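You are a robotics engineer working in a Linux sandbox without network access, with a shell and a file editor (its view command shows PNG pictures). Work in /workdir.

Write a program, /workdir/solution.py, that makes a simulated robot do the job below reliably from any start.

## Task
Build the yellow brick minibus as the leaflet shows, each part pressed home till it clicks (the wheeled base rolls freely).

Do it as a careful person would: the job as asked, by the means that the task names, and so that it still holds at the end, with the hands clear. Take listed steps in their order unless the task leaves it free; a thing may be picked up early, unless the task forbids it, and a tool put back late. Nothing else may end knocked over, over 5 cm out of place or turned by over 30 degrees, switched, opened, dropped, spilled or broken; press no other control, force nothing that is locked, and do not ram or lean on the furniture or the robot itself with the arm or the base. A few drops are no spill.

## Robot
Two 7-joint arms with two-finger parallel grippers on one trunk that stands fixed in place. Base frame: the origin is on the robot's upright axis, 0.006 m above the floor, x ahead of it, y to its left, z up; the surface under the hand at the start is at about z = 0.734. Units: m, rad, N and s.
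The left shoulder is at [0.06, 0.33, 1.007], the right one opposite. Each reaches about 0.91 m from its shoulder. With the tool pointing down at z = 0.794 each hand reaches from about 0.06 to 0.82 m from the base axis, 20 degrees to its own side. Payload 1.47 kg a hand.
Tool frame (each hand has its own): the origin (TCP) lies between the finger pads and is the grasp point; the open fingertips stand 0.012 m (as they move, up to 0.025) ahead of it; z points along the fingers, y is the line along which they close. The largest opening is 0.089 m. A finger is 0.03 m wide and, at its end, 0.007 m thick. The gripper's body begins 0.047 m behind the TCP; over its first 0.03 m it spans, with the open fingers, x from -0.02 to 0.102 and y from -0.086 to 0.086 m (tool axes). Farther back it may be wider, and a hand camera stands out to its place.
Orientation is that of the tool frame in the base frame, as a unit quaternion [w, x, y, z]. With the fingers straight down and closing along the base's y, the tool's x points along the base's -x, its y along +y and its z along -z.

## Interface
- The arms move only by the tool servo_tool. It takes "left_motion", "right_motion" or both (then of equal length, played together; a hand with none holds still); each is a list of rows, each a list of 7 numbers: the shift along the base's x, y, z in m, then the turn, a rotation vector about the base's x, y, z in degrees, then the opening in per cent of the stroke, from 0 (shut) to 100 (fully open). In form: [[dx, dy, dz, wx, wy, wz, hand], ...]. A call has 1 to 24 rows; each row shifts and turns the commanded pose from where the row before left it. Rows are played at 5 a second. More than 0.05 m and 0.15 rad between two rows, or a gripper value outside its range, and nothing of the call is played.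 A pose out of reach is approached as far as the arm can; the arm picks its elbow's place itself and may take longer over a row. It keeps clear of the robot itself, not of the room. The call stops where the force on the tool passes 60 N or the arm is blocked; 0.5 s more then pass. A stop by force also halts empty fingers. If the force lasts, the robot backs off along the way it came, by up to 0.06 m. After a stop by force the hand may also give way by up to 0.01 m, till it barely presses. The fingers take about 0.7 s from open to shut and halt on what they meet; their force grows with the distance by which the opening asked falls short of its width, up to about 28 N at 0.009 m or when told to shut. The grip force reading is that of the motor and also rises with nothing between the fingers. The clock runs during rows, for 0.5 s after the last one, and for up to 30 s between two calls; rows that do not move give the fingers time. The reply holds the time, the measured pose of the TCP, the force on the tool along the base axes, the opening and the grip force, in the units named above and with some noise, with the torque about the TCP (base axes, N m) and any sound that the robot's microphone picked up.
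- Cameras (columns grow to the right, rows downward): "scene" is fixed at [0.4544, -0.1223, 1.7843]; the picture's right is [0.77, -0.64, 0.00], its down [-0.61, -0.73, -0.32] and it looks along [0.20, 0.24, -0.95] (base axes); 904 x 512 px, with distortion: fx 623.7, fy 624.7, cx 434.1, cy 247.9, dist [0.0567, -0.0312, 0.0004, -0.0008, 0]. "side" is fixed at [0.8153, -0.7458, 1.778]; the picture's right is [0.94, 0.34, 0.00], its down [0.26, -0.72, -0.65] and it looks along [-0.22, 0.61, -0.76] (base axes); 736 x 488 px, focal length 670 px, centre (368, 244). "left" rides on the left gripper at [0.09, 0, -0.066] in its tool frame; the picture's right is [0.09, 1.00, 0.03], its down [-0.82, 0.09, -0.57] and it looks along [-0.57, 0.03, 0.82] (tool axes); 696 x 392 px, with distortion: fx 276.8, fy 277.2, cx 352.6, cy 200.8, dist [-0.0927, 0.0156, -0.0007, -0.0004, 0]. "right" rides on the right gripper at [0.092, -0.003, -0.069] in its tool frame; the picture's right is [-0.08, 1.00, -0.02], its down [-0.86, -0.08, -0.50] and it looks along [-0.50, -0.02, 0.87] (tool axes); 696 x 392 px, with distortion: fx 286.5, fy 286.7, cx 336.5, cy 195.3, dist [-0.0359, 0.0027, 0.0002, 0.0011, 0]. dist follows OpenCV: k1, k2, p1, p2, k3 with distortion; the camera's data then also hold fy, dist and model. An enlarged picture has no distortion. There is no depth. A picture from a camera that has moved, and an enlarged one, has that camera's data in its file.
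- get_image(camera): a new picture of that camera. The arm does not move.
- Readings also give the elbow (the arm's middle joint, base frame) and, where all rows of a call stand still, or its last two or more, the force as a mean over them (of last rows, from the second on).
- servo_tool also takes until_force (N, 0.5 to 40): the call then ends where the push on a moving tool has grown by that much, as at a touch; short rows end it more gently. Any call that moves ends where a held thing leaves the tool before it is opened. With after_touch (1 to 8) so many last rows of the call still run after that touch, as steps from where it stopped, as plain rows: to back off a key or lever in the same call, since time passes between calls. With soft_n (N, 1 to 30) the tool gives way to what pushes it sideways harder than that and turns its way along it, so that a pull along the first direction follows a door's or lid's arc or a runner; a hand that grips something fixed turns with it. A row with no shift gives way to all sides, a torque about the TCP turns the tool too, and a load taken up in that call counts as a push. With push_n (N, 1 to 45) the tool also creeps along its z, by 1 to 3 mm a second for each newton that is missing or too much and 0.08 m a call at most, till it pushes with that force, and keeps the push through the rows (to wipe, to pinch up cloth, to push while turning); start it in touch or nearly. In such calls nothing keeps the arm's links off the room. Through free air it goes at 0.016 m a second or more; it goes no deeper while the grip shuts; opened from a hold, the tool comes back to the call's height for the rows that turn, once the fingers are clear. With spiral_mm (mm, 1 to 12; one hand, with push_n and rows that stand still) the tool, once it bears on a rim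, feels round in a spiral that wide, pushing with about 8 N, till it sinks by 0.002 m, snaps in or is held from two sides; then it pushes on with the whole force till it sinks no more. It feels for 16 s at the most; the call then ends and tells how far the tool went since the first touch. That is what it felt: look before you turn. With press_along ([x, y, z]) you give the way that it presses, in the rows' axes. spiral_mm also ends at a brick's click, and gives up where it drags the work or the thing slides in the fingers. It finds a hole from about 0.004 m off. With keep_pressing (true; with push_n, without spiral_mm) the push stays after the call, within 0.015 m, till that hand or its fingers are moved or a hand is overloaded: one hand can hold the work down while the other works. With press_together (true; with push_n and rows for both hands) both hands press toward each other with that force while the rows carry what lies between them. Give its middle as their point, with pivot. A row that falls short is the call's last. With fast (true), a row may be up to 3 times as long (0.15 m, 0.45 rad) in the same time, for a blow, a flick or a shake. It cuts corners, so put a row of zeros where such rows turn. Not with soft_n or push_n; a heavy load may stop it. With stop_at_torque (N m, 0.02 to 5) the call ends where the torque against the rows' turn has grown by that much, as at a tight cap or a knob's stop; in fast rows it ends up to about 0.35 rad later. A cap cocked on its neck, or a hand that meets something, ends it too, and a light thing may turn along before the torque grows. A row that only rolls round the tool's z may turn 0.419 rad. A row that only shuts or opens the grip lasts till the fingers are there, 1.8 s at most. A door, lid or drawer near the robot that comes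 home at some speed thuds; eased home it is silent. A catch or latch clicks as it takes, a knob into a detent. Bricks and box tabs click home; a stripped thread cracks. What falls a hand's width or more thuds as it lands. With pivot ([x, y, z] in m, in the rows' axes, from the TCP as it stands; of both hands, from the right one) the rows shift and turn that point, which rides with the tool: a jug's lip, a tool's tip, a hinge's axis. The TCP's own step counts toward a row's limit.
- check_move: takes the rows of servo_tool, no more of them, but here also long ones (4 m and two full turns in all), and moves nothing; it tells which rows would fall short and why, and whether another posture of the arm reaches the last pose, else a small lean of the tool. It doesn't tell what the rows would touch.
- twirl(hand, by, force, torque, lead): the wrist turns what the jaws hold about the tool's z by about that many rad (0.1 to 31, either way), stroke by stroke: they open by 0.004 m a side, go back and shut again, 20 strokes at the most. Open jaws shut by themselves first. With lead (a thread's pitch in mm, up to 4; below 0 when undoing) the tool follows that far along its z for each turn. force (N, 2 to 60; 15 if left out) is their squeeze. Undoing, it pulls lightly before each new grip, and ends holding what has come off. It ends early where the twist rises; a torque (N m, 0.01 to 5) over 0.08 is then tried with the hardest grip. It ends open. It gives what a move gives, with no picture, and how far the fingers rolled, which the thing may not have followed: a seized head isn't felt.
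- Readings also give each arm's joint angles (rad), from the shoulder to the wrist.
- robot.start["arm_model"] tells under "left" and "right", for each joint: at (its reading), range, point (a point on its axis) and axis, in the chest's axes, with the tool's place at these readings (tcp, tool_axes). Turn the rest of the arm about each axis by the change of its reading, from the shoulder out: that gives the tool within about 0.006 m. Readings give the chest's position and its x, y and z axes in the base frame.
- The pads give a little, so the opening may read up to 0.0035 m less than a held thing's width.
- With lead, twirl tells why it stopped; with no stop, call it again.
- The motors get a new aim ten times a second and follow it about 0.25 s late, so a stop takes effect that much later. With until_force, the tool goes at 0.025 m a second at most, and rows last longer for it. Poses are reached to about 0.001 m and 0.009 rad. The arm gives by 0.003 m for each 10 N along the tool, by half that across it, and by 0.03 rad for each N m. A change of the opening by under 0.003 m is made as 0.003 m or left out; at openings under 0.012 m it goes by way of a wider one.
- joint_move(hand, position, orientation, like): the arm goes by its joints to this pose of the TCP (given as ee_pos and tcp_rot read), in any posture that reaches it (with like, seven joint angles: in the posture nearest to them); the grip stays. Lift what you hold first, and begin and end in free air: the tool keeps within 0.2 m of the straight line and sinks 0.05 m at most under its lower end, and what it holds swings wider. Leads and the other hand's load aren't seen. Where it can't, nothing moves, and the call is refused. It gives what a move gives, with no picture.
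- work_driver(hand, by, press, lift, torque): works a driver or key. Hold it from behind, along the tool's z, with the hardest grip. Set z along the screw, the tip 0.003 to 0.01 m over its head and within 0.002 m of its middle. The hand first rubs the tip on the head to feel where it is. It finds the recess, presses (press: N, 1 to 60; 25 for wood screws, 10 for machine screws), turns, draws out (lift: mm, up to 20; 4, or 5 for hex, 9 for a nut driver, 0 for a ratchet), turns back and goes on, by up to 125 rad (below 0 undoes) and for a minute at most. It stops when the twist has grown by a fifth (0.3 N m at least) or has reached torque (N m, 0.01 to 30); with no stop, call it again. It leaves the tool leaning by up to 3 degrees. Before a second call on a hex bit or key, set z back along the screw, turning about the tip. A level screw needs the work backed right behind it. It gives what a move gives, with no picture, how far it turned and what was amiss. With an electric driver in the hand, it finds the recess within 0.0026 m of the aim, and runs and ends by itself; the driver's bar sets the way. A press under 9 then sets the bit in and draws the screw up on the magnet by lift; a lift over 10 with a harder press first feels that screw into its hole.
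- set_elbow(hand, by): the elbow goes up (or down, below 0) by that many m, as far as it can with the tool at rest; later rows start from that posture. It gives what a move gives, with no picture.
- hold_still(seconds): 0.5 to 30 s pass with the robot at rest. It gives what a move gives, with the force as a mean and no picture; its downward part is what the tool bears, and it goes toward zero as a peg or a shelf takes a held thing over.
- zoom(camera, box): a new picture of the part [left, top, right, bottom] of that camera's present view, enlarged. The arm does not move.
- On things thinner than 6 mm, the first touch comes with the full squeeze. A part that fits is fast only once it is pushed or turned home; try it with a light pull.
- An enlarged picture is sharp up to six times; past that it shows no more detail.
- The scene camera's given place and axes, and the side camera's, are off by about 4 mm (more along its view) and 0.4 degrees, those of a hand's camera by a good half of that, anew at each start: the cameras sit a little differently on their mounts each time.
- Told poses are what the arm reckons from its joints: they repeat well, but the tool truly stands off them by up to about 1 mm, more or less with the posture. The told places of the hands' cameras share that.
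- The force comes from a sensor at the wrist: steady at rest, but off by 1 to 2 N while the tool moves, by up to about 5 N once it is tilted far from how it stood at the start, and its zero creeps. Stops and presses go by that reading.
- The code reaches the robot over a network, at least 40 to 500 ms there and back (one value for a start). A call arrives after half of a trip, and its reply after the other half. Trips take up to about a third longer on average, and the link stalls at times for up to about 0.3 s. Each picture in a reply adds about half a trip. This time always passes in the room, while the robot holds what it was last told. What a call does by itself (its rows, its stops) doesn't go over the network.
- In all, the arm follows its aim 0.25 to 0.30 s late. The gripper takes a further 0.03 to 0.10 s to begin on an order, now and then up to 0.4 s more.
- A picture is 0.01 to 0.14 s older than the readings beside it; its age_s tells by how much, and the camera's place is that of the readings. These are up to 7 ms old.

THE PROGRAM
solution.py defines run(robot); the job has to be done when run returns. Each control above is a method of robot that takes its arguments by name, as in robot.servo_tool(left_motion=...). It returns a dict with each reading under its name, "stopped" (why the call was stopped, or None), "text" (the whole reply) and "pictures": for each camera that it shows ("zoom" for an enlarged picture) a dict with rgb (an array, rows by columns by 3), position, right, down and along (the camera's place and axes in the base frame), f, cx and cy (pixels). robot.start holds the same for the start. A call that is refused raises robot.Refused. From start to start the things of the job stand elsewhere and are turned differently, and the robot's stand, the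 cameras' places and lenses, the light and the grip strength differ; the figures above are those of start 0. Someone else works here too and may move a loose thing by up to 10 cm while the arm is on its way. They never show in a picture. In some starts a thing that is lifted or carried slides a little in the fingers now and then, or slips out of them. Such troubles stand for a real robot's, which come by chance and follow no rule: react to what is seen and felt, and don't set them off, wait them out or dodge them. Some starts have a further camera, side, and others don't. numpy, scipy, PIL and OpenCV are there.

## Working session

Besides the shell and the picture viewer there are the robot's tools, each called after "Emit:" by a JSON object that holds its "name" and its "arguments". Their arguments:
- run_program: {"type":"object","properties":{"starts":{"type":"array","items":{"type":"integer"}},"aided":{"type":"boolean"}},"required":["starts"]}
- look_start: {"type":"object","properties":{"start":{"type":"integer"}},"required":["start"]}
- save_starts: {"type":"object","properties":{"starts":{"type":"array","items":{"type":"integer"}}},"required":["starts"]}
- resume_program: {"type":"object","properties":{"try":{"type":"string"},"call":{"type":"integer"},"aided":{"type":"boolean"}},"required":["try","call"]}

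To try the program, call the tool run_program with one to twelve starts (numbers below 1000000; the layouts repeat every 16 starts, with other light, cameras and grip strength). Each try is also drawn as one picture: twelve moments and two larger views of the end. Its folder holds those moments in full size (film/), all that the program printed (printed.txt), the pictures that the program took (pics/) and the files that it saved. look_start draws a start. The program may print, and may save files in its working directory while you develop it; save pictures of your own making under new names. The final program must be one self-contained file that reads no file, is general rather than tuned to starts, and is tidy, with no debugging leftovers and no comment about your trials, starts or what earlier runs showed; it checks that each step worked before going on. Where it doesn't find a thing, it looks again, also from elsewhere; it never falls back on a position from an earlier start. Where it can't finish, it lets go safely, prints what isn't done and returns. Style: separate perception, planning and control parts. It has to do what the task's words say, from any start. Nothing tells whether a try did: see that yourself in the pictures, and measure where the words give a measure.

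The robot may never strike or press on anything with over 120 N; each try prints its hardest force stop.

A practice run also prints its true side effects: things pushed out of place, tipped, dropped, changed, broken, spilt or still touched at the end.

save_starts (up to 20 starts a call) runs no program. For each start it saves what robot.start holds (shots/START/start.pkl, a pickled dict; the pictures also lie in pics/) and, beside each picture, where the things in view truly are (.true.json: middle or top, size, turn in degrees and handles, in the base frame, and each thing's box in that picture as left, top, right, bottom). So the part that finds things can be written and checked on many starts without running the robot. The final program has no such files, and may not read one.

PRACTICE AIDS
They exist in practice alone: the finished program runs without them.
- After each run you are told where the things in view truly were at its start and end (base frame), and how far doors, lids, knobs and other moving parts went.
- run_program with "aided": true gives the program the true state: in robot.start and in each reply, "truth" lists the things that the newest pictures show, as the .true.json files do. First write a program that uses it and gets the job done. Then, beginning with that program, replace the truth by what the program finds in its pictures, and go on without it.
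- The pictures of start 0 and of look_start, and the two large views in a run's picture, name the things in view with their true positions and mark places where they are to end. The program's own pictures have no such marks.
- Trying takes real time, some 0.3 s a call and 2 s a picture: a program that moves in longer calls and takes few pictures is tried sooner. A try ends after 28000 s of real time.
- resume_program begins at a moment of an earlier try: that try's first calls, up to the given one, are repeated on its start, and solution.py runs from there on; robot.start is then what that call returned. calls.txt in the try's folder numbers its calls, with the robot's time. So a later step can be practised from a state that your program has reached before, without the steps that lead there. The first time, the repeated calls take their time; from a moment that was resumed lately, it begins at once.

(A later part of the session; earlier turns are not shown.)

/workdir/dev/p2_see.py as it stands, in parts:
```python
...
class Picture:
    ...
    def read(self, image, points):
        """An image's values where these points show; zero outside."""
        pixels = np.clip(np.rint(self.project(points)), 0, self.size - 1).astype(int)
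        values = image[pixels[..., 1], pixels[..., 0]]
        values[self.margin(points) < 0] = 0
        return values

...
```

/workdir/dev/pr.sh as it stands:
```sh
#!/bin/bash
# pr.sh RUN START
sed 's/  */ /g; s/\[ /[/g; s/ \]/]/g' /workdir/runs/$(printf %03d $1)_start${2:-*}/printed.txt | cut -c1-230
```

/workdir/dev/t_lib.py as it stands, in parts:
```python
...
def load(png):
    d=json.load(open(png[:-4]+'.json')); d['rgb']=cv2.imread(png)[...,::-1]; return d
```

Emit:
{"name": "run_program", "arguments": {"starts": [21,25,26,28]}}

```text
start 21: the program ran to its end; ended at 612 s after 430 calls; force stops 0; side effects: none; picture: runs/021_start21/film.png
truly, at the start (base frame, m): dark grey wheeled base middle [0.536, 0.135, 0.768], turned 14.0 degrees; yellow two-by-four brick middle [0.711, 0.486, 0.765], turned -151.0 degrees; yellow two-by-four brick middle [0.645, -0.188, 0.765], turned -134.0 degrees; white two-by-four brick middle [0.688, -0.036, 0.765], turned 120.0 degrees; yellow two-by-four sloped brick middle [0.569, 0.53, 0.765], turned -82.0 degrees; blue one-by-four window frame middle [0.628, 0.435, 0.775], turned -157.0 degrees; blue one-by-two window frame middle [0.587, 0.293, 0.775], turned -116.0 degrees; blue one-by-two window frame middle [0.55, -0.248, 0.775], turned -160.0 degrees; blue one-by-four window frame middle [0.567, 0.393, 0.775], turned 79.0 degrees; yellow two-by-four brick middle [0.588, -0.293, 0.765], turned 10.0 degrees; white two-by-four brick middle [0.666, 0.386, 0.765], turned -129.0 degrees; yellow two-by-four brick middle [0.534, 0.335, 0.765], turned 111.0 degrees; orange round brick middle [0.535, -0.147, 0.765], turned 62.0 degrees; toy wheel middle [0.479, 0.162, 0.764], turned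 to 0.0 degrees (shut 0.0, open 360.0); toy wheel middle [0.498, 0.084, 0.764], turned to 0.0 degrees (shut 0.0, open 360.0); toy wheel middle [0.574, 0.185, 0.764], turned to 0.0 degrees (shut 0.0, open 360.0)
truly, at the end (base frame, m): dark grey wheeled base middle [0.414, 0.088, 0.768], turned -90.0 degrees; yellow two-by-four brick middle [0.413, 0.136, 0.851], turned -180.0 degrees; yellow two-by-four brick middle [0.397, 0.12, 0.793], turned -90.0 degrees; white two-by-four brick middle [0.413, 0.104, 0.851], turned -180.0 degrees; yellow two-by-four sloped brick middle [0.414, 0.04, 0.793], turned -90.0 degrees; blue one-by-four window frame middle [0.414, 0.064, 0.822], turned -180.0 degrees; blue one-by-two window frame middle [0.438, 0.104, 0.822], turned 90.0 degrees; blue one-by-two window frame middle [0.39, 0.104, 0.822], turned -90.0 degrees; blue one-by-four window frame middle [0.413, 0.144, 0.822], turned -180.0 degrees; yellow two-by-four brick middle [0.414, 0.072, 0.851], turned -180.0 degrees; white two-by-four brick middle [0.414, 0.072, 0.793], turned -180.0 degrees; yellow two-by-four brick middle [0.43, 0.12, 0.793], turned 90.0 degrees; orange round brick middle [0.414, 0.072, 0.87], turned 90.0 degrees; crayons middle [0.444, -0.706, 0.759], turned -3.0 degrees; left brick tray middle [0.625, 0.417, 0.758], turned -89.0 degrees; toy wheel middle [0.373, 0.137, 0.764], turned to -0.3 degrees (shut 0.0, open 360.0)
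truly, parts that move: toy wheel turns from 0 (shut) to 360 (open) degrees: 0 at the start, 0 to 0 on the way, 0 at the end; toy wheel turns from 0 (shut) to 360 (open) degrees: 0 at the start, 0 to 0 on the way, 0 at the end; toy wheel turns from 0 (shut) to 360 (open) degrees: 0 at the start, 0 to 0 on the way, 0 at the end; toy wheel turns from 0 (shut) to 360 (open) degrees: 0 at the start, 0 to 0 on the way, 0 at the end; toy wheel turns from 0 (shut) to 360 (open) degrees: 0 at the start, -14.8 to 10.3 on the way, -0.3 at the end; toy wheel turns from 0 (shut) to 360 (open) degrees: -1 at the start, -1 to -1 on the way, -1 at the end; toy wheel turns from 0 (shut) to 360 (open) degrees: 1.5 at the start, 1.5 to 1.5 on the way, 1.5 at the end; toy wheel turns from 0 (shut) to 360 (open) degrees: -0.3 at the start, -0.3 to -0.3 on the way, -0.3 at the end

start 25: the program ran to its end; ended at 883 s after 463 calls; force stops 0; side effects: none; picture: runs/021_start25/film.png
truly, at the start (base frame, m): dark grey wheeled base middle [0.606, 0.057, 0.753], turned -30.0 degrees; yellow two-by-four brick middle [0.787, -0.28, 0.751], turned -71.0 degrees; yellow two-by-four brick middle [0.693, 0.303, 0.751], turned -117.0 degrees; white two-by-four brick middle [0.595, -0.28, 0.751], turned 178.0 degrees; yellow two-by-four sloped brick middle [0.638, -0.201, 0.751], turned -148.0 degrees; blue one-by-four window frame middle [0.689, -0.182, 0.761], turned 123.0 degrees; blue one-by-two window frame middle [0.704, -0.323, 0.761], turned -65.0 degrees; blue one-by-two window frame middle [0.552, 0.195, 0.761], turned -71.0 degrees; blue one-by-four window frame middle [0.693, -0.266, 0.761], turned 178.0 degrees; yellow two-by-four brick middle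 [0.619, 0.425, 0.751], turned -70.0 degrees; white two-by-four brick middle [0.662, -0.413, 0.751], turned -158.0 degrees; yellow two-by-four brick middle [0.552, 0.4, 0.751], turned 27.0 degrees; orange round brick middle [0.552, 0.303, 0.751], turned -79.0 degrees; crayons middle [0.534, -0.818, 0.761], turned 0.0 degrees; toy wheel middle [0.584, 0.116, 0.749], turned to -0.0 degrees (shut 0.0, open 360.0); toy wheel middle [0.543, 0.047, 0.749], turned to -0.0 degrees (shut 0.0, open 360.0)
truly, at the end (base frame, m): dark grey wheeled base middle [0.456, -0.011, 0.753], turned -90.0 degrees; yellow two-by-four brick middle [0.456, 0.005, 0.837], turned 0.0 degrees; yellow two-by-four brick middle [0.44, -0.043, 0.779], turned -90.0 degrees; white two-by-four brick middle [0.456, -0.027, 0.837], turned 180.0 degrees; yellow two-by-four sloped brick middle [0.456, 0.037, 0.779], turned 90.0 degrees; blue one-by-four window frame middle [0.456, 0.013, 0.808], turned 180.0 degrees; blue one-by-two window frame middle [0.48, -0.028, 0.808], turned 90.0 degrees; blue one-by-two window frame middle [0.432, -0.027, 0.808], turned -90.0 degrees; blue one-by-four window frame middle [0.456, -0.068, 0.808], turned 0.0 degrees; yellow two-by-four brick middle [0.456, -0.06, 0.837], turned 180.0 degrees; white two-by-four brick middle [0.456, 0.004, 0.779], turned 180.0 degrees; yellow two-by-four brick middle [0.472, -0.044, 0.779], turned -90.0 degrees; orange round brick middle [0.456, 0.005, 0.856], turned -91.0 degrees
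truly, parts that move: toy wheel turns from 0 (shut) to 360 (open) degrees: -0 at the start, -0 to 2.3 on the way, 2.3 at the end; toy wheel turns from 0 (shut) to 360 (open) degrees: -0 at the start, -0 to -0 on the way, -0 at the end; toy wheel turns from 0 (shut) to 360 (open) degrees: -0 at the start, -0 to -0 on the way, -0 at the end; toy wheel turns from 0 (shut) to 360 (open) degrees: -0 at the start, -0 to -0 on the way, -0 at the end; toy wheel turns from 0 (shut) to 360 (open) degrees: 0.7 at the start, 0.7 to 0.7 on the way, 0.7 at the end; toy wheel turns from 0 (shut) to 360 (open) degrees: -0.7 at the start, -0.7 to -0.7 on the way, -0.7 at the end; toy wheel turns from 0 (shut) to 360 (open) degrees: -0.6 at the start, -0.6 to -0.6 on the way, -0.6 at the end; toy wheel turns from 0 (shut) to 360 (open) degrees: -3.7 at the start, -3.7 to -3.7 on the way, -3.7 at the end

start 26: the program ran to its end; ended at 600 s after 417 calls; force stops 1, the hardest at 60 N; side effects: none; picture: runs/021_start26/film.png
truly, at the start (base frame, m): dark grey wheeled base middle [0.599, 0.054, 0.757], turned 103.0 degrees; yellow two-by-four brick middle [0.518, 0.433, 0.755], turned 11.0 degrees; yellow two-by-four brick middle [0.737, -0.351, 0.755], turned 12.0 degrees; white two-by-four brick middle [0.549, -0.288, 0.755], turned 114.0 degrees; yellow two-by-four sloped brick middle [0.581, 0.448, 0.755], turned 9.0 degrees; blue one-by-four window frame middle [0.637, 0.402, 0.765], turned 92.0 degrees; blue one-by-two window frame middle [0.545, 0.371, 0.765], turned -174.0 degrees; blue one-by-two window frame middle [0.603, -0.399, 0.765], turned 59.0 degrees; blue one-by-four window frame middle [0.648, 0.249, 0.765], turned -163.0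 degrees; yellow two-by-four brick middle [0.529, 0.255, 0.755], turned -122.0 degrees; white two-by-four brick middle [0.654, 0.332, 0.755], turned 178.0 degrees; yellow two-by-four brick middle [0.638, -0.261, 0.755], turned -114.0 degrees; orange round brick middle [0.586, -0.339, 0.755], turned -38.0 degrees; toy wheel middle [0.548, 0.093, 0.753], turned to -0.0 degrees (shut 0.0, open 360.0); toy wheel middle [0.571, -0.003, 0.753], turned to -0.0 degrees (shut 0.0, open 360.0); toy wheel middle [0.626, 0.111, 0.753], turned to -0.0 degrees (shut 0.0, open 360.0)
truly, at the end (base frame, m): dark grey wheeled base middle [0.455, -0.005, 0.757], turned 90.0 degrees; yellow two-by-four brick middle [0.455, 0.043, 0.841], turned 0.0 degrees; yellow two-by-four brick middle [0.455, -0.021, 0.841], turned 180.0 degrees; white two-by-four brick middle [0.455, 0.011, 0.841], turned 180.0 degrees; yellow two-by-four sloped brick middle [0.455, -0.053, 0.783], turned -90.0 degrees; blue one-by-four window frame middle [0.455, 0.051, 0.812], turned 180.0 degrees; blue one-by-two window frame middle [0.431, 0.011, 0.812], turned 90.0 degrees; blue one-by-two window frame middle [0.479, 0.011, 0.812], turned 90.0 degrees; blue one-by-four window frame middle [0.455, -0.029, 0.812], turned 180.0 degrees; yellow two-by-four brick middle [0.471, 0.027, 0.783], turned -90.0 degrees; white two-by-four brick middle [0.455, -0.021, 0.783], turned 0.0 degrees; yellow two-by-four brick middle [0.439, 0.027, 0.783], turned -90.0 degrees; orange round brick middle [0.455, -0.021, 0.86], turned 0.0 degrees; left brick tray middle [0.624, 0.338, 0.747], turned -89.0 degrees
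truly, parts that move: toy wheel turns from 0 (shut) to 360 (open) degrees: -0 at the start, -0 to -0 on the way, -0 at the end; toy wheel turns from 0 (shut) to 360 (open) degrees: -0 at the start, -0 to -0 on the way, -0 at the end; toy wheel turns from 0 (shut) to 360 (open) degrees: -0 at the start, -0 to -0 on the way, -0 at the end; toy wheel turns from 0 (shut) to 360 (open) degrees: -0 at the start, -0 to -0 on the way, -0 at the end; toy wheel turns from 0 (shut) to 360 (open) degrees: -0.7 at the start, -0.7 to -0.7 on the way, -0.7 at the end; toy wheel turns from 0 (shut) to 360 (open) degrees: 0.1 at the start, 0.1 to 0.1 on the way, 0.1 at the end; toy wheel turns from 0 (shut) to 360 (open) degrees: -0.8 at the start, -0.8 to -0.8 on the way, -0.8 at the end; toy wheel turns from 0 (shut) to 360 (open) degrees: -0.7 at the start, -0.7 to -0.7 on the way, -0.7 at the end

start 28: the program ran to its end; ended at 712 s after 415 calls; force stops 0; side effects: none; picture: runs/021_start28/film.png
truly, at the start (base frame, m): dark grey wheeled base middle [0.725, 0.038, 0.75], turned -152.0 degrees; yellow two-by-four brick middle [0.825, -0.185, 0.747], turned 151.0 degrees; yellow two-by-four brick middle [0.554, 0.309, 0.747], turned -34.0 degrees; white two-by-four brick middle [0.668, 0.154, 0.747], turned 3.0 degrees; yellow two-by-four sloped brick middle [0.73, -0.304, 0.747], turned -117.0 degrees; blue one-by-four window frame middle [0.742, -0.149, 0.757], turned -87.0 degrees; blue one-by-two window frame middle [0.744, -0.234, 0.757], turned 175.0 degrees; blue one-by-two window frame middle [0.596, 0.151, 0.757], turned 102.0 degrees; blue one-by-four window frame middle [0.773, -0.36, 0.757], turned -1.0 degrees; yellow two-by-four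 brick middle [0.653, -0.246, 0.747], turned 12.0 degrees; white two-by-four brick middle [0.685, -0.158, 0.747], turned -111.0 degrees; yellow two-by-four brick middle [0.718, 0.34, 0.747], turned -12.0 degrees; orange round brick middle [0.579, 0.228, 0.747], turned 159.0 degrees; toy wheel middle [0.662, 0.051, 0.746], turned to -0.0 degrees (shut 0.0, open 360.0); right brick tray middle [0.682, 0.277, 0.74], turned -68.0 degrees; toy wheel middle [0.7, -0.02, 0.746], turned to -0.0 degrees (shut 0.0, open 360.0)
truly, at the end (base frame, m): dark grey wheeled base middle [0.472, -0.002, 0.75], turned -91.0 degrees; yellow two-by-four brick middle [0.472, 0.014, 0.833], turned 179.0 degrees; yellow two-by-four brick middle [0.472, -0.05, 0.833], turned 179.0 degrees; white two-by-four brick middle [0.472, 0.014, 0.775], turned -1.0 degrees; yellow two-by-four sloped brick middle [0.473, 0.046, 0.775], turned 89.0 degrees; blue one-by-four window frame middle [0.472, 0.022, 0.804], turned -1.0 degrees; blue one-by-two window frame middle [0.448, -0.018, 0.804], turned -91.0 degrees; blue one-by-two window frame middle [0.496, -0.018, 0.804], turned 89.0 degrees; blue one-by-four window frame middle [0.471, -0.058, 0.804], turned 179.0 degrees; yellow two-by-four brick middle [0.456, -0.034, 0.775], turned -91.0 degrees; white two-by-four brick middle [0.472, -0.018, 0.833], turned -1.0 degrees; yellow two-by-four brick middle [0.488, -0.034, 0.775], turned -91.0 degrees; orange round brick middle [0.472, 0.014, 0.852], turned 89.0 degrees
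truly, parts that move: toy wheel turns from 0 (shut) to 360 (open) degrees: -0 at the start, -0 to -0 on the way, -0 at the end; toy wheel turns from 0 (shut) to 360 (open) degrees: -0 at the start, -0 to -0 on the way, -0 at the end; toy wheel turns from 0 (shut) to 360 (open) degrees: -0 at the start, -0 to -0 on the way, -0 at the end; toy wheel turns from 0 (shut) to 360 (open) degrees: -0 at the start, -0 to -0 on the way, -0 at the end; toy wheel turns from 0 (shut) to 360 (open) degrees: -0.1 at the start, -0.1 to -0.1 on the way, -0.1 at the end; toy wheel turns from 0 (shut) to 360 (open) degrees: -1.8 at the start, -1.8 to -1.8 on the way, -1.8 at the end; toy wheel turns from 0 (shut) to 360 (open) degrees: 0.5 at the start, 0.5 to 0.5 on the way, 0.5 at the end; toy wheel turns from 0 (shut) to 360 (open) degrees: -0.4 at the start, -0.4 to -0.4 on the way, -0.4 at the end
```

```bash
cd /workdir; cat > dev/sm.py <<'E'
"""sm.py RUN [starts]: one line per step"""
import re,sys,glob
for d in sorted(glob.glob(f'/workdir/runs/{int(sys.argv[1]):03d}_start*')):
    if len(sys.argv)>2 and d.split('start')[-1] not in sys.argv[2:]: continue
    out=d.split('/')[-1]+':'; pk=''; F=0
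    for l in open(d+'/printed.txt').read().split('\n'):
        w=l.split(); br=[b.split() for b in re.findall(r'\[(.*?)\]',l)]
        if 'STEP' in l: out+=f' |S{w[3]}@{w[0]}'
        elif ' pick ' in l and len(w)>5: pk=w[3][0]+w[5]+('' if w[7]=='True' else '*')
        elif ' took ' in l: out+=f' {pk}/w{float(w[4]):.0f}'
        elif ' sight ' in l: out+='.'
        elif 'PRESS' in l: out+=f' P{float(w[-1]):.0f}'
        elif ' press ' in l and F: out+=f'={float(br[2][2]):.0f}'; F=0
        elif 'SEATED' in l: out+=f' g{float(br[0][2]):.1f}'+('' if float(w[4])>.5 else f'(q{w[4]})')
        elif ' ! ' in l:
            s=re.search(r"heard: ([^']*)",l); F='click' in l
            out+=(' C' if s and s[1]=='click' else f' <{s[1]}@{w[0]}>' if s else '')+('' if l.endswith('None') else f' <@{w[0]} {l[l.index("]")+2:][:75]}>')
        elif 'SETBACK' in l or 'REFUSED' in l or 'Error' in l or l.startswith('real') or l.startswith('Not'): out+=' {'+' '.join(w)[:100]+'}'
    print(out)
E
python3 dev/sm.py 21
```

```text
021_start21: l0.2/w64 |S0@57 r0.6/w32... P31. g3.1 P50 C=30 g0.3 |S1@96 l4.5/w64... P28. g2.8 P50 C=36 g-0.1 |S2@136 l2.7/w64... P27. g2.6 P50 C=28 g0.2 |S3@172 l3.2/w64... P28. g2.9 P50 C=33 g0.0 |S4@210 l1.9/w64... P28 C=24 g-0.3 |S5@242 r3.2/w16... P14 C=8 g-0.0 |S6@265 l3.5/w16... P14... P14 C=15 g0.4 |S7@299 l0.6/w64... P28 C=14 g-0.1 |S8@322 l4.1/w64... P28 C=15 g-0.2 |S9@355 r5.3/w64... P28 C=12 g-0.2 |S10@379 r2.9/w64... P28 C=13 g-0.3 |S11@404 r0.7/w32... P28 C=14 g0.1 {real 941 cpu 72}
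021_start25: l0.0/w64 |S0@57 l0.6/w32... P31. g2.3 P50 C=25 g0.2 |S1@96 l3.5/w64... P26. g2.8 P50 C=25 g-0.1 |S2@132 r4.0/w64... P27. g0.3 P50 C=17 g0.3 |S3@171 r8.2/w64... P29. g2.8 P50 C=45 g0.1 |S4@212 r2.6/w64... P28 C=13 g-0.3 |S5@244 r3.1/w16... P14 C=7 g0.6 |S6@267 l3.4/w16... P14 C=7 g0.8 |S7@290 r1.8/w64... P28 C=7 g-0.2 |S8@313 l8.4*/w32 r3.6/w64 {337 661 SETBACK the left arm stopped on its way} |S8@357 r2.4/w64... P28 C=12 g-0.0 |S9@390 r6.6/w64... P28 C=1 g0.1 |S10@414 r4.6/w64... P28 C=7 g-0.1 |S11@436 l0.4/w32... P28 C=12 g-0.1 {real 1298 cpu 77}
021_start26: l0.2/w64 |S0@51 r0.7/w64... P31. g2.5 P50 C=31 g-0.1 |S1@90 l4.5/w64... P28. g2.8 P50 C=31 g0.0 |S2@130 l2.8/w64... P27. g2.9 P50 C <@165 stopped in row 1 (left hand): the force on the tool passed its limit at 60 >=0 g0.3 |S3@169 l5.7/w64... P30. g2.5 P50 C=33 g-0.1 |S4@209 l1.9/w64... P28 C=12 g-0.5 |S5@240 l2.3/w16... P14 C=7 g0.3 |S6@262 r3.5/w16... P14 C=7 g0.3 |S7@285 l0.6/w64... P28 C=12 g-0.5 |S8@309 l6.7/w64... P28 C=13 g-0.4 |S9@342 r5.8/w64... P28 C=12 g-0.2 |S10@366 r3.3/w64... P28 C=14 g-0.3 |S11@391 r0.6/w32... P28 C=12 g0.1 {real 924 cpu 71}
021_start28: r2.1/w64 |S0@53 l1.4/w32... P31 C=11 g0.5 |S1@75 r5.2/w64... P28 C=14 g-0.1 |S2@99 l3.5/w64... P28 C=11 g0.2 |S3@123 r5.3/w64... P27 C=15 g0.3 |S4@149 r9.5*/w15 r2.2/w64... P28 C=7 g-0.2 |S5@192 l3.5/w16... P14 C=8 g0.6 |S6@214 r4.3/w16... P14 C=5 g0.6 |S7@236 r3.7/w64... P28 C=7 g-0.5 |S8@258 l9.4*/w32 r3.8/w64 {282 502 SETBACK the left arm stopped on its way} |S8@300 r2.6/w64... P28 C=6 g-0.1 |S9@331 r6.0/w64... P27 C=5 g-0.3 |S10@353 r11.5*/w32 l0.9/w64... P28 C=8 g-0.2 |S11@390 l0.6/w32... P28 C=6 g-0.3 {real 1059 cpu 78}
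```

```bash
cd /workdir && cp solution.py dev/good_021.py; python3 - <<'E'
import pickle,numpy as np
np.set_printoptions(precision=3,suppress=True)
for s,n in ((25,337),(28,282)):
    L=pickle.load(open(f'/workdir/runs/021_start{s}/log.pkl','rb'))[1]
    for i in range(n-3,n+1):
        name,k,r=L[i-1]; print(i,name,[(a,len(b),np.sum(b,0)[:6]) for a,b in k.items() if 'motion' in a],r['stopped'],r.get('left_ee_pos'),r.get('left_joint angles'),r.get('right_ee_pos'))
    print([l for l in r['text'].split('\n') if not l.startswith(('left_','right_','chest'))])
E
ls runs/021_start28/film; python3 -c "
from PIL import Image; im=Image.open('/workdir/runs/021_start28/film.png'); print(im.size)"
```

```text
334 servo_tool [('right_motion', 11, array([-0.   ,  0.   , -0.045,  0.037,  0.158, -0.397]))] None [0.3213, 0.4559, 1.02] [-0.443, -0.653, -0.003, 2.459, -0.002, 1.339, 0.005] [0.4067, 0.1713, 0.764]
335 servo_tool [('right_motion', 4, array([ 0.   ,  0.001, -0.005, -0.39 , -0.241,  0.173]))] None [0.3213, 0.4559, 1.02] [-0.443, -0.653, -0.003, 2.459, -0.002, 1.339, 0.005] [0.4068, 0.1724, 0.7588]
336 servo_tool [('right_motion', 1, array([0., 0., 0., 0., 0., 0.]))] None [0.3213, 0.4559, 1.02] [-0.443, -0.653, -0.003, 2.459, -0.002, 1.339, 0.005] [0.4069, 0.1725, 0.7591]
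337 servo_tool [('left_motion', 13, array([  0.135,  -0.429,  -0.142, -39.379,  -4.891, -26.227]))] None [0.3818, 0.2639, 0.9559] [-0.098, -0.515, 0.096, 2.58, 0.412, 1.086, -0.124] [0.4069, 0.1726, 0.7591]
['time_s: 661.0', 'left hand out of reach, approached as far as the arm can: row 6 (row 6: the arm would meet the other arm; short by 0.005 m and 0.017 rad)', "left joints allow a turn about the tool's z of: [4.363, -3.84]"]
279 servo_tool [('right_motion', 10, array([ 0.   ,  0.   , -0.045, -0.158,  0.036,  0.051]))] None [0.3217, 0.4557, 1.0204] [-0.445, -0.658, -0.003, 2.463, -0.002, 1.333, 0.003] [0.4058, 0.1816, 0.7596]
280 servo_tool [('right_motion', 2, array([ 0.   , -0.   , -0.004,  0.182, -0.291,  0.051]))] None [0.3217, 0.4557, 1.0204] [-0.445, -0.658, -0.003, 2.463, -0.002, 1.333, 0.003] [0.4062, 0.1811, 0.7547]
281 servo_tool [('right_motion', 1, array([0., 0., 0., 0., 0., 0.]))] None [0.3217, 0.4557, 1.0204] [-0.445, -0.658, -0.003, 2.463, -0.002, 1.333, 0.003] [0.4063, 0.1812, 0.7549]
282 servo_tool [('left_motion', 13, array([  0.15 ,  -0.424,  -0.146, -39.2  ,  -4.213, -26.709]))] None [0.3861, 0.2735, 0.957] [-0.117, -0.496, 0.098, 2.555, 0.382, 1.096, -0.117] [0.4063, 0.1811, 0.7549]
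['time_s: 502.1', 'left hand out of reach, approached as far as the arm can: row 6 (row 6: the arm would meet the other arm; short by 0.014 m and 0.035 rad)', "left joints allow a turn about the tool's z of: [4.189, -3.84]"]
00_0s.png
01_56s.png
02_83s.png
03_122s.png
04_154s.png
05_198s.png
06_251s.png
07_315s.png
08_392s.png
09_514s.png
10_634s.png
11_712s.png
(1280, 1000)
```

View /workdir/runs/021_start28/film.png

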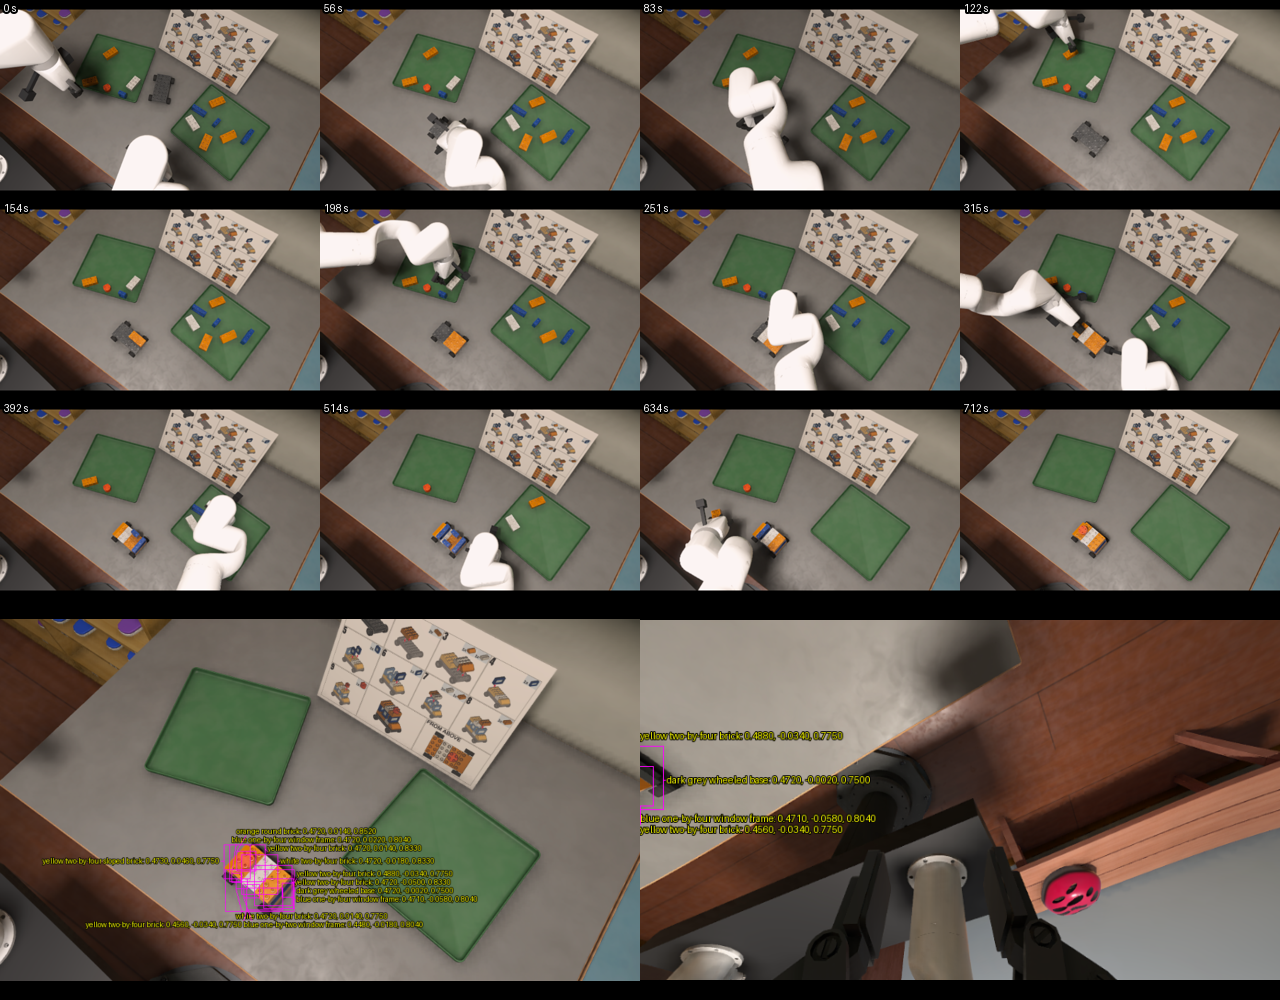

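```bash
cd /workdir && cat > dev/dist.py <<'E'
import re,sys,glob,numpy as np
for r in sys.argv[1:]:
  for d in sorted(glob.glob(f'/workdir/runs/{int(r):03d}_start*')):
    prev=None
    for l in open(d+'/printed.txt').read().split('\n'):
        br=[b.split() for b in re.findall(r'\[(.*?)\]',l)]; w=l.split()
        if 'STEP' in l or ' took' in l: prev=None
        elif ' pick ' in l and br:
            p=np.array(br[0],float)
            if prev is not None and np.linalg.norm(p-prev)>(8 if int(w[0])>30 else 20): print(d[-11:],w[0],'moved',(p-prev).round())
            prev=p
        elif ' sight' in l:
            a,b=np.array(br[2],float),np.array(br[3],float)
            if np.linalg.norm(a)>2.5 or np.linalg.norm(b)>2 or float(w[4])<.55 or float(w[5])<.55: print(d[-11:],w[0],'dheld',a,b,w[4],w[5])
E
python3 dev/dist.py 21; dev/pr.sh 21 25 | awk '($1>=143 && $1<=168)||($1>=184 && $1<=208)' | cut -c1-150
```

```text
021_start25 80 dheld [-0.16 -0.13 -4.11] [-0.5 -0.2  0. ] 0.67 0.71
021_start25 105 dheld [-0.01 -0.19  2.67] [-0.3 -3.   0.5] 0.73 0.68
021_start25 116 dheld [ 1.09  0.19 -5.88] [-0.2  1.5 -0.1] 0.68 0.73
021_start25 157 dheld [ -0.11  -0.45 -10.83] [-0.5 -0.3  0.1] 0.63 0.63
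021_start25 192 dheld [ 0.06  0.28 -6.72] [ 0.4  0.3 -0.2] 0.67 0.77
021_start25 424 dheld [-1.27 -0.27  0.86] [-0.   2.8 -0.3] 0.62 0.76
021_start26 60 dheld [ 0.18  0.73 -0.16] [-0.2  0.1 -0.3] 0.67 0.54
021_start26 63 dheld [ 0.24 -0.05 -0.15] [0. 0. 0.] 0.66 0.51
021_start26 65 dheld [ 0.09 -0.07  0.12] [0.1 0.1 0.1] 0.65 0.53
021_start26 273 dheld [-0.13  0.89  0.  ] [-0.3  0.1 -0.4] 0.47 0.75
021_start26 276 dheld [ 0.24 -0.23 -0.  ] [0.2 0.1 0.4] 0.41 0.72
021_start26 278 dheld [-0.17  0.25  0.  ] [-0.3 -0.3 -0.6] 0.41 0.75
021_start26 381 dheld [-0.13 -0.13 -0.13] [ 0.2 -0.1  0.2] 0.52 0.80
021_start26 383 dheld [-0.12  0.17  0.05] [-0.   0.  -0.1] 0.52 0.80
021_start26 401 dheld [-0.68  0.28 -0.24] [-0.1  0.2  0.1] 0.54 0.69
021_start28 208 dheld [-0.05 -0.19  0.  ] [ 0.  -0.1 -0.1] 0.53 0.79
021_start28 341 dheld [ 1.03 -0.01  2.76] [ 0.3  3.3 -0.2] 0.60 0.65
143 293 sight q 0.63 0.60 off [3.49 -1.3 38.91][-0.3 0.2 -0.2] dheld [-0.31 -0.14 0.42][0.1 0. 0.3] bus [457.1 -0.7 761.9] h89.6 t0.1 F [-0.2 0.2 -0.2
146 298 sight q 0.61 0.64 off [0.26 -0.16 7.61][-0. -0.4 0.3] dheld [0.45 0.44 -0.34][-0.1 -0.1 -0.1] bus [457.5 -0.6 762.2] h89.6 t0.0 F [0. 0.2 0.2]
148 301 sight q 0.62 0.66 off [-0.15 0. 3.34][0.1 0.5 0.1] dheld [-0.54 -0. 1.19][-0. -0.1 0.3] bus [457.5 -0.3 762.1] h89.5 t0.1 F [0.2 -0.2 0.2]
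148 301 PRESS 27.466109384843552
149 303 press [-1.2 -1.2 -4. -0.1 0.2 -0.] [0.1 -0.8 -0.2 0.1 -0.2 0.1] [-0.8 0. 6. -0.01 0.08 -0.03]
150 304 press [-1.7 -0.6 -4. -0.2 0.4 -0.1] [0. 0.2 -0.4 -0. -0.2 0.] [-0.8 -0.1 11.3 -0.04 0.01 -0.02]
151 305 press [-1.6 -1.3 -4. -0.1 0.3 -0.] [-0.1 -0.3 -0.6 -0.2 -0.2 0.] [0.9 -0.1 14.8 -0.05 -0.04 0.01]
152 306 press [-0.8 -0.9 -4. -0. 0.3 0.] [-0.1 -0.4 -1.8 0.2 -0.1 0.] [0.8 0.1 18.6 -0.11 -0.01 0.02]
153 307 press [-0.9 -0.8 -4. -0.3 0.2 0.] [0. -0.3 -4.5 -0.2 -0.2 0.] [0.2 -0.1 22.6 -0.1 -0.09 -0.02]
154 309 press [-0.8 -0.6 -2.9 0. 0.2 -0.] [0. 0.2 -4.7 0.3 -0.2 0.] [0.3 -0.1 25.3 0.02 -0.08 0.]
155 310 press [-0.3 -0.6 -1.5 -0.2 0.1 -0.] [-0.2 -4.2 -14. -0.3 0.5 -0.1] [4.4 -0.3 13.5 0.04 -0.19 0.08]
156 312 press [7.1 1.8 10.4 0.6 -1.2 0.] [-0.1 -5. -13.9 -0.3 0.5 -0.] [-0.3 -0.4 0.6 0.13 -0.1 0.01]
157 312 sight q 0.63 0.63 off [-0.35 0.05 0.25][0. 1.3 -0.1] dheld [-0.11 -0.45 -10.83][-0.5 -0.3 0.1] bus [457. -5.3 762.1] h89.6 t0.1 F [-0.3 -0.4 0
161 318 SEATED q 0.64 0.69 [-0.15 -0.03 0.28][-0.1 1.4 0.] bus [457.1 -5.1 762.3] h89.5 t0.1
164 327 PRESS 50.0
165 328 press [-1.3 -1.1 -4. -0.2 0.2 0.] [-0.2 -0.4 0. -0.3 -0.1 -0.3] [1. -0.1 5.9 -0.02 -0.02 0.]
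166 329 press [-0.7 -0.9 -4. 0.1 0.3 0.2] [-0.2 0.4 0. -0.1 -0.2 -0.2] [-0.4 0. 11.6 -0.05 0.05 0.01]
167 330 ! ['heard: click'] None
167 330 press [-1.3 -1.4 -4. -0.1 0.4 0.2] [-0.2 0.5 -0.5 -0.2 -0.1 0.2] [-1. 0. 16.8 -0.05 0.03 -0.02]
168 332 press [3.1 3.8 11.5 -0. -0.9 -0.2] [-1.1 0.9 -0.5 -0.3 0. 0.2] [-0.1 -0.1 0.6 0. 0.02 0.]
185 364 sight q 0.64 0.77 off [0.16 -0.06 3.45][-0. -0. -0.] dheld [0.08 -0.22 -0.32][0.2 -0.2 0.] bus [457.5 -3. 762.5] h89.8 t0.2 F [0.1 0.2 0.7]
185 364 PRESS 28.570201864148782
186 366 press [-1.2 -1.1 -4. -0.2 0.2 -0.] [-0.1 -1. 0. 0.2 -0.2 0.] [-0.3 0.3 6.1 -0.07 0.05 -0.03]
187 367 press [-1.3 -0.3 -4. -0.3 0.4 -0.] [0.3 0.3 -0.2 -0.1 0.2 -0.] [-0.4 0.2 11.8 -0.1 0.04 -0.02]
188 368 press [-1.6 -1.3 -4. -0.1 0. -0.] [0.1 -1.3 -1.8 0. 0. 0.] [1. 0.1 14.1 -0.1 -0.03 0.03]
189 370 press [-0.9 -0.2 -4. -0.1 0.2 0.] [0.1 -1.4 -5.8 0.1 -0.1 0.1] [3.3 0.1 13.7 -0.08 -0.03 0.05]
190 371 press [0.1 -0.1 -4. -0.2 0.3 -0.] [0.1 0.4 -7.2 -0.2 0.3 -0.4] [1.6 0.2 17.7 -0.08 0.01 0.09]
191 372 press [4.9 3.5 12.8 0.8 -0.7 -0.3] [0.1 -0.1 -7.5 -0.2 0.4 -0.4] [0.6 -0.2 0.3 0.02 -0.08 0.]
192 372 sight q 0.67 0.77 off [0.16 -0.02 2.84][0.1 0.4 -0.] dheld [0.06 0.28 -6.72][0.4 0.3 -0.2] bus [457. -3.2 762.4] h89.5 t0.2 F [0.6 -0.2 0.3]
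196 378 SEATED q 0.75 0.78 [0.13 0.01 2.79][0.2 0.5 -0.1] bus [457.2 -3.2 762.9] h89.5 t0.5
199 388 PRESS 50.0
200 389 press [-1.2 -1. -4. -0.2 0.2 -0.] [0.2 -0.1 -0.1 -0.1 0.2 -0.1] [-0.5 0.3 5.5 -0.06 0.05 -0.01]
201 390 press [-1.6 -0.9 -4. -0.1 0. 0.1] [0. -0.1 -0.4 0.1 -0. 0.] [0. 0.3 10.5 -0.04 0.05 0.01]
202 392 press [-1.2 -0.9 -4. -0.3 0.2 0.] [-0.1 0.2 -0.8 -0.2 -0.1 -0.] [0.5 -0.2 14.6 0.09 0.04 0.]
203 393 press [-1. -1.4 -4. 0.1 0.3 0.] [-0.1 0. -1. 0.2 -0.1 0.] [-0.4 -0.2 20. 0.11 -0.03 0.01]
204 394 press [-1.3 -1.2 -4. -0.3 0.2 0.] [-0.1 -0.6 -3.2 0.2 0.1 0.] [0.5 0. 22.2 0.03 0.05 -0.01]
205 395 press [-1. -0.7 -4. -0.3 0.1 -0.] [-0.1 0.4 -3.3 0.2 -0. -0.1] [0.5 0. 28.5 0.07 0.17 -0.03]
206 396 press [-1. -1.4 -4. -0.3 0.3 0.1] [-0.2 0.3 -3.3 0. 0. -0.1] [0.7 0.1 33.7 0.07 0.14 0.01]
207 397 press [-0.8 -1.3 -4. -0.1 0.3 0.1] [0. 0.4 -3.3 0.1 0.2 0.] [-1.2 0.1 39.8 0.02 0.07 -0.03]
208 399 ! ['heard: click'] None
208 399 press [-1.7 -1.4 -4. -0.2 0. -0.] [-0.1 -0.1 -3.4 0. 0.1 0.] [0.2 0.1 45.2 0. 0.14 0.]
```

```bash
cd /workdir; wc -l dev/p*.py dev/dbg.py; cat dev/build.sh
```

```text
  327 dev/p1_model.py
  261 dev/p2_see.py
  170 dev/p3_table.py
  330 dev/p4_plan.py
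  200 dev/p5_ctl.py
  360 dev/p6_job.py
   79 dev/dbg.py
 1727 total
#!/bin/bash
# build.sh [final]
cd /workdir; cat dev/p[0-9]_*.py > solution.py
[ "$1" = final ] || cat dev/dbg.py >> solution.py
python3 -c "import runpy; runpy.run_path('solution.py')" && wc -l solution.py
```

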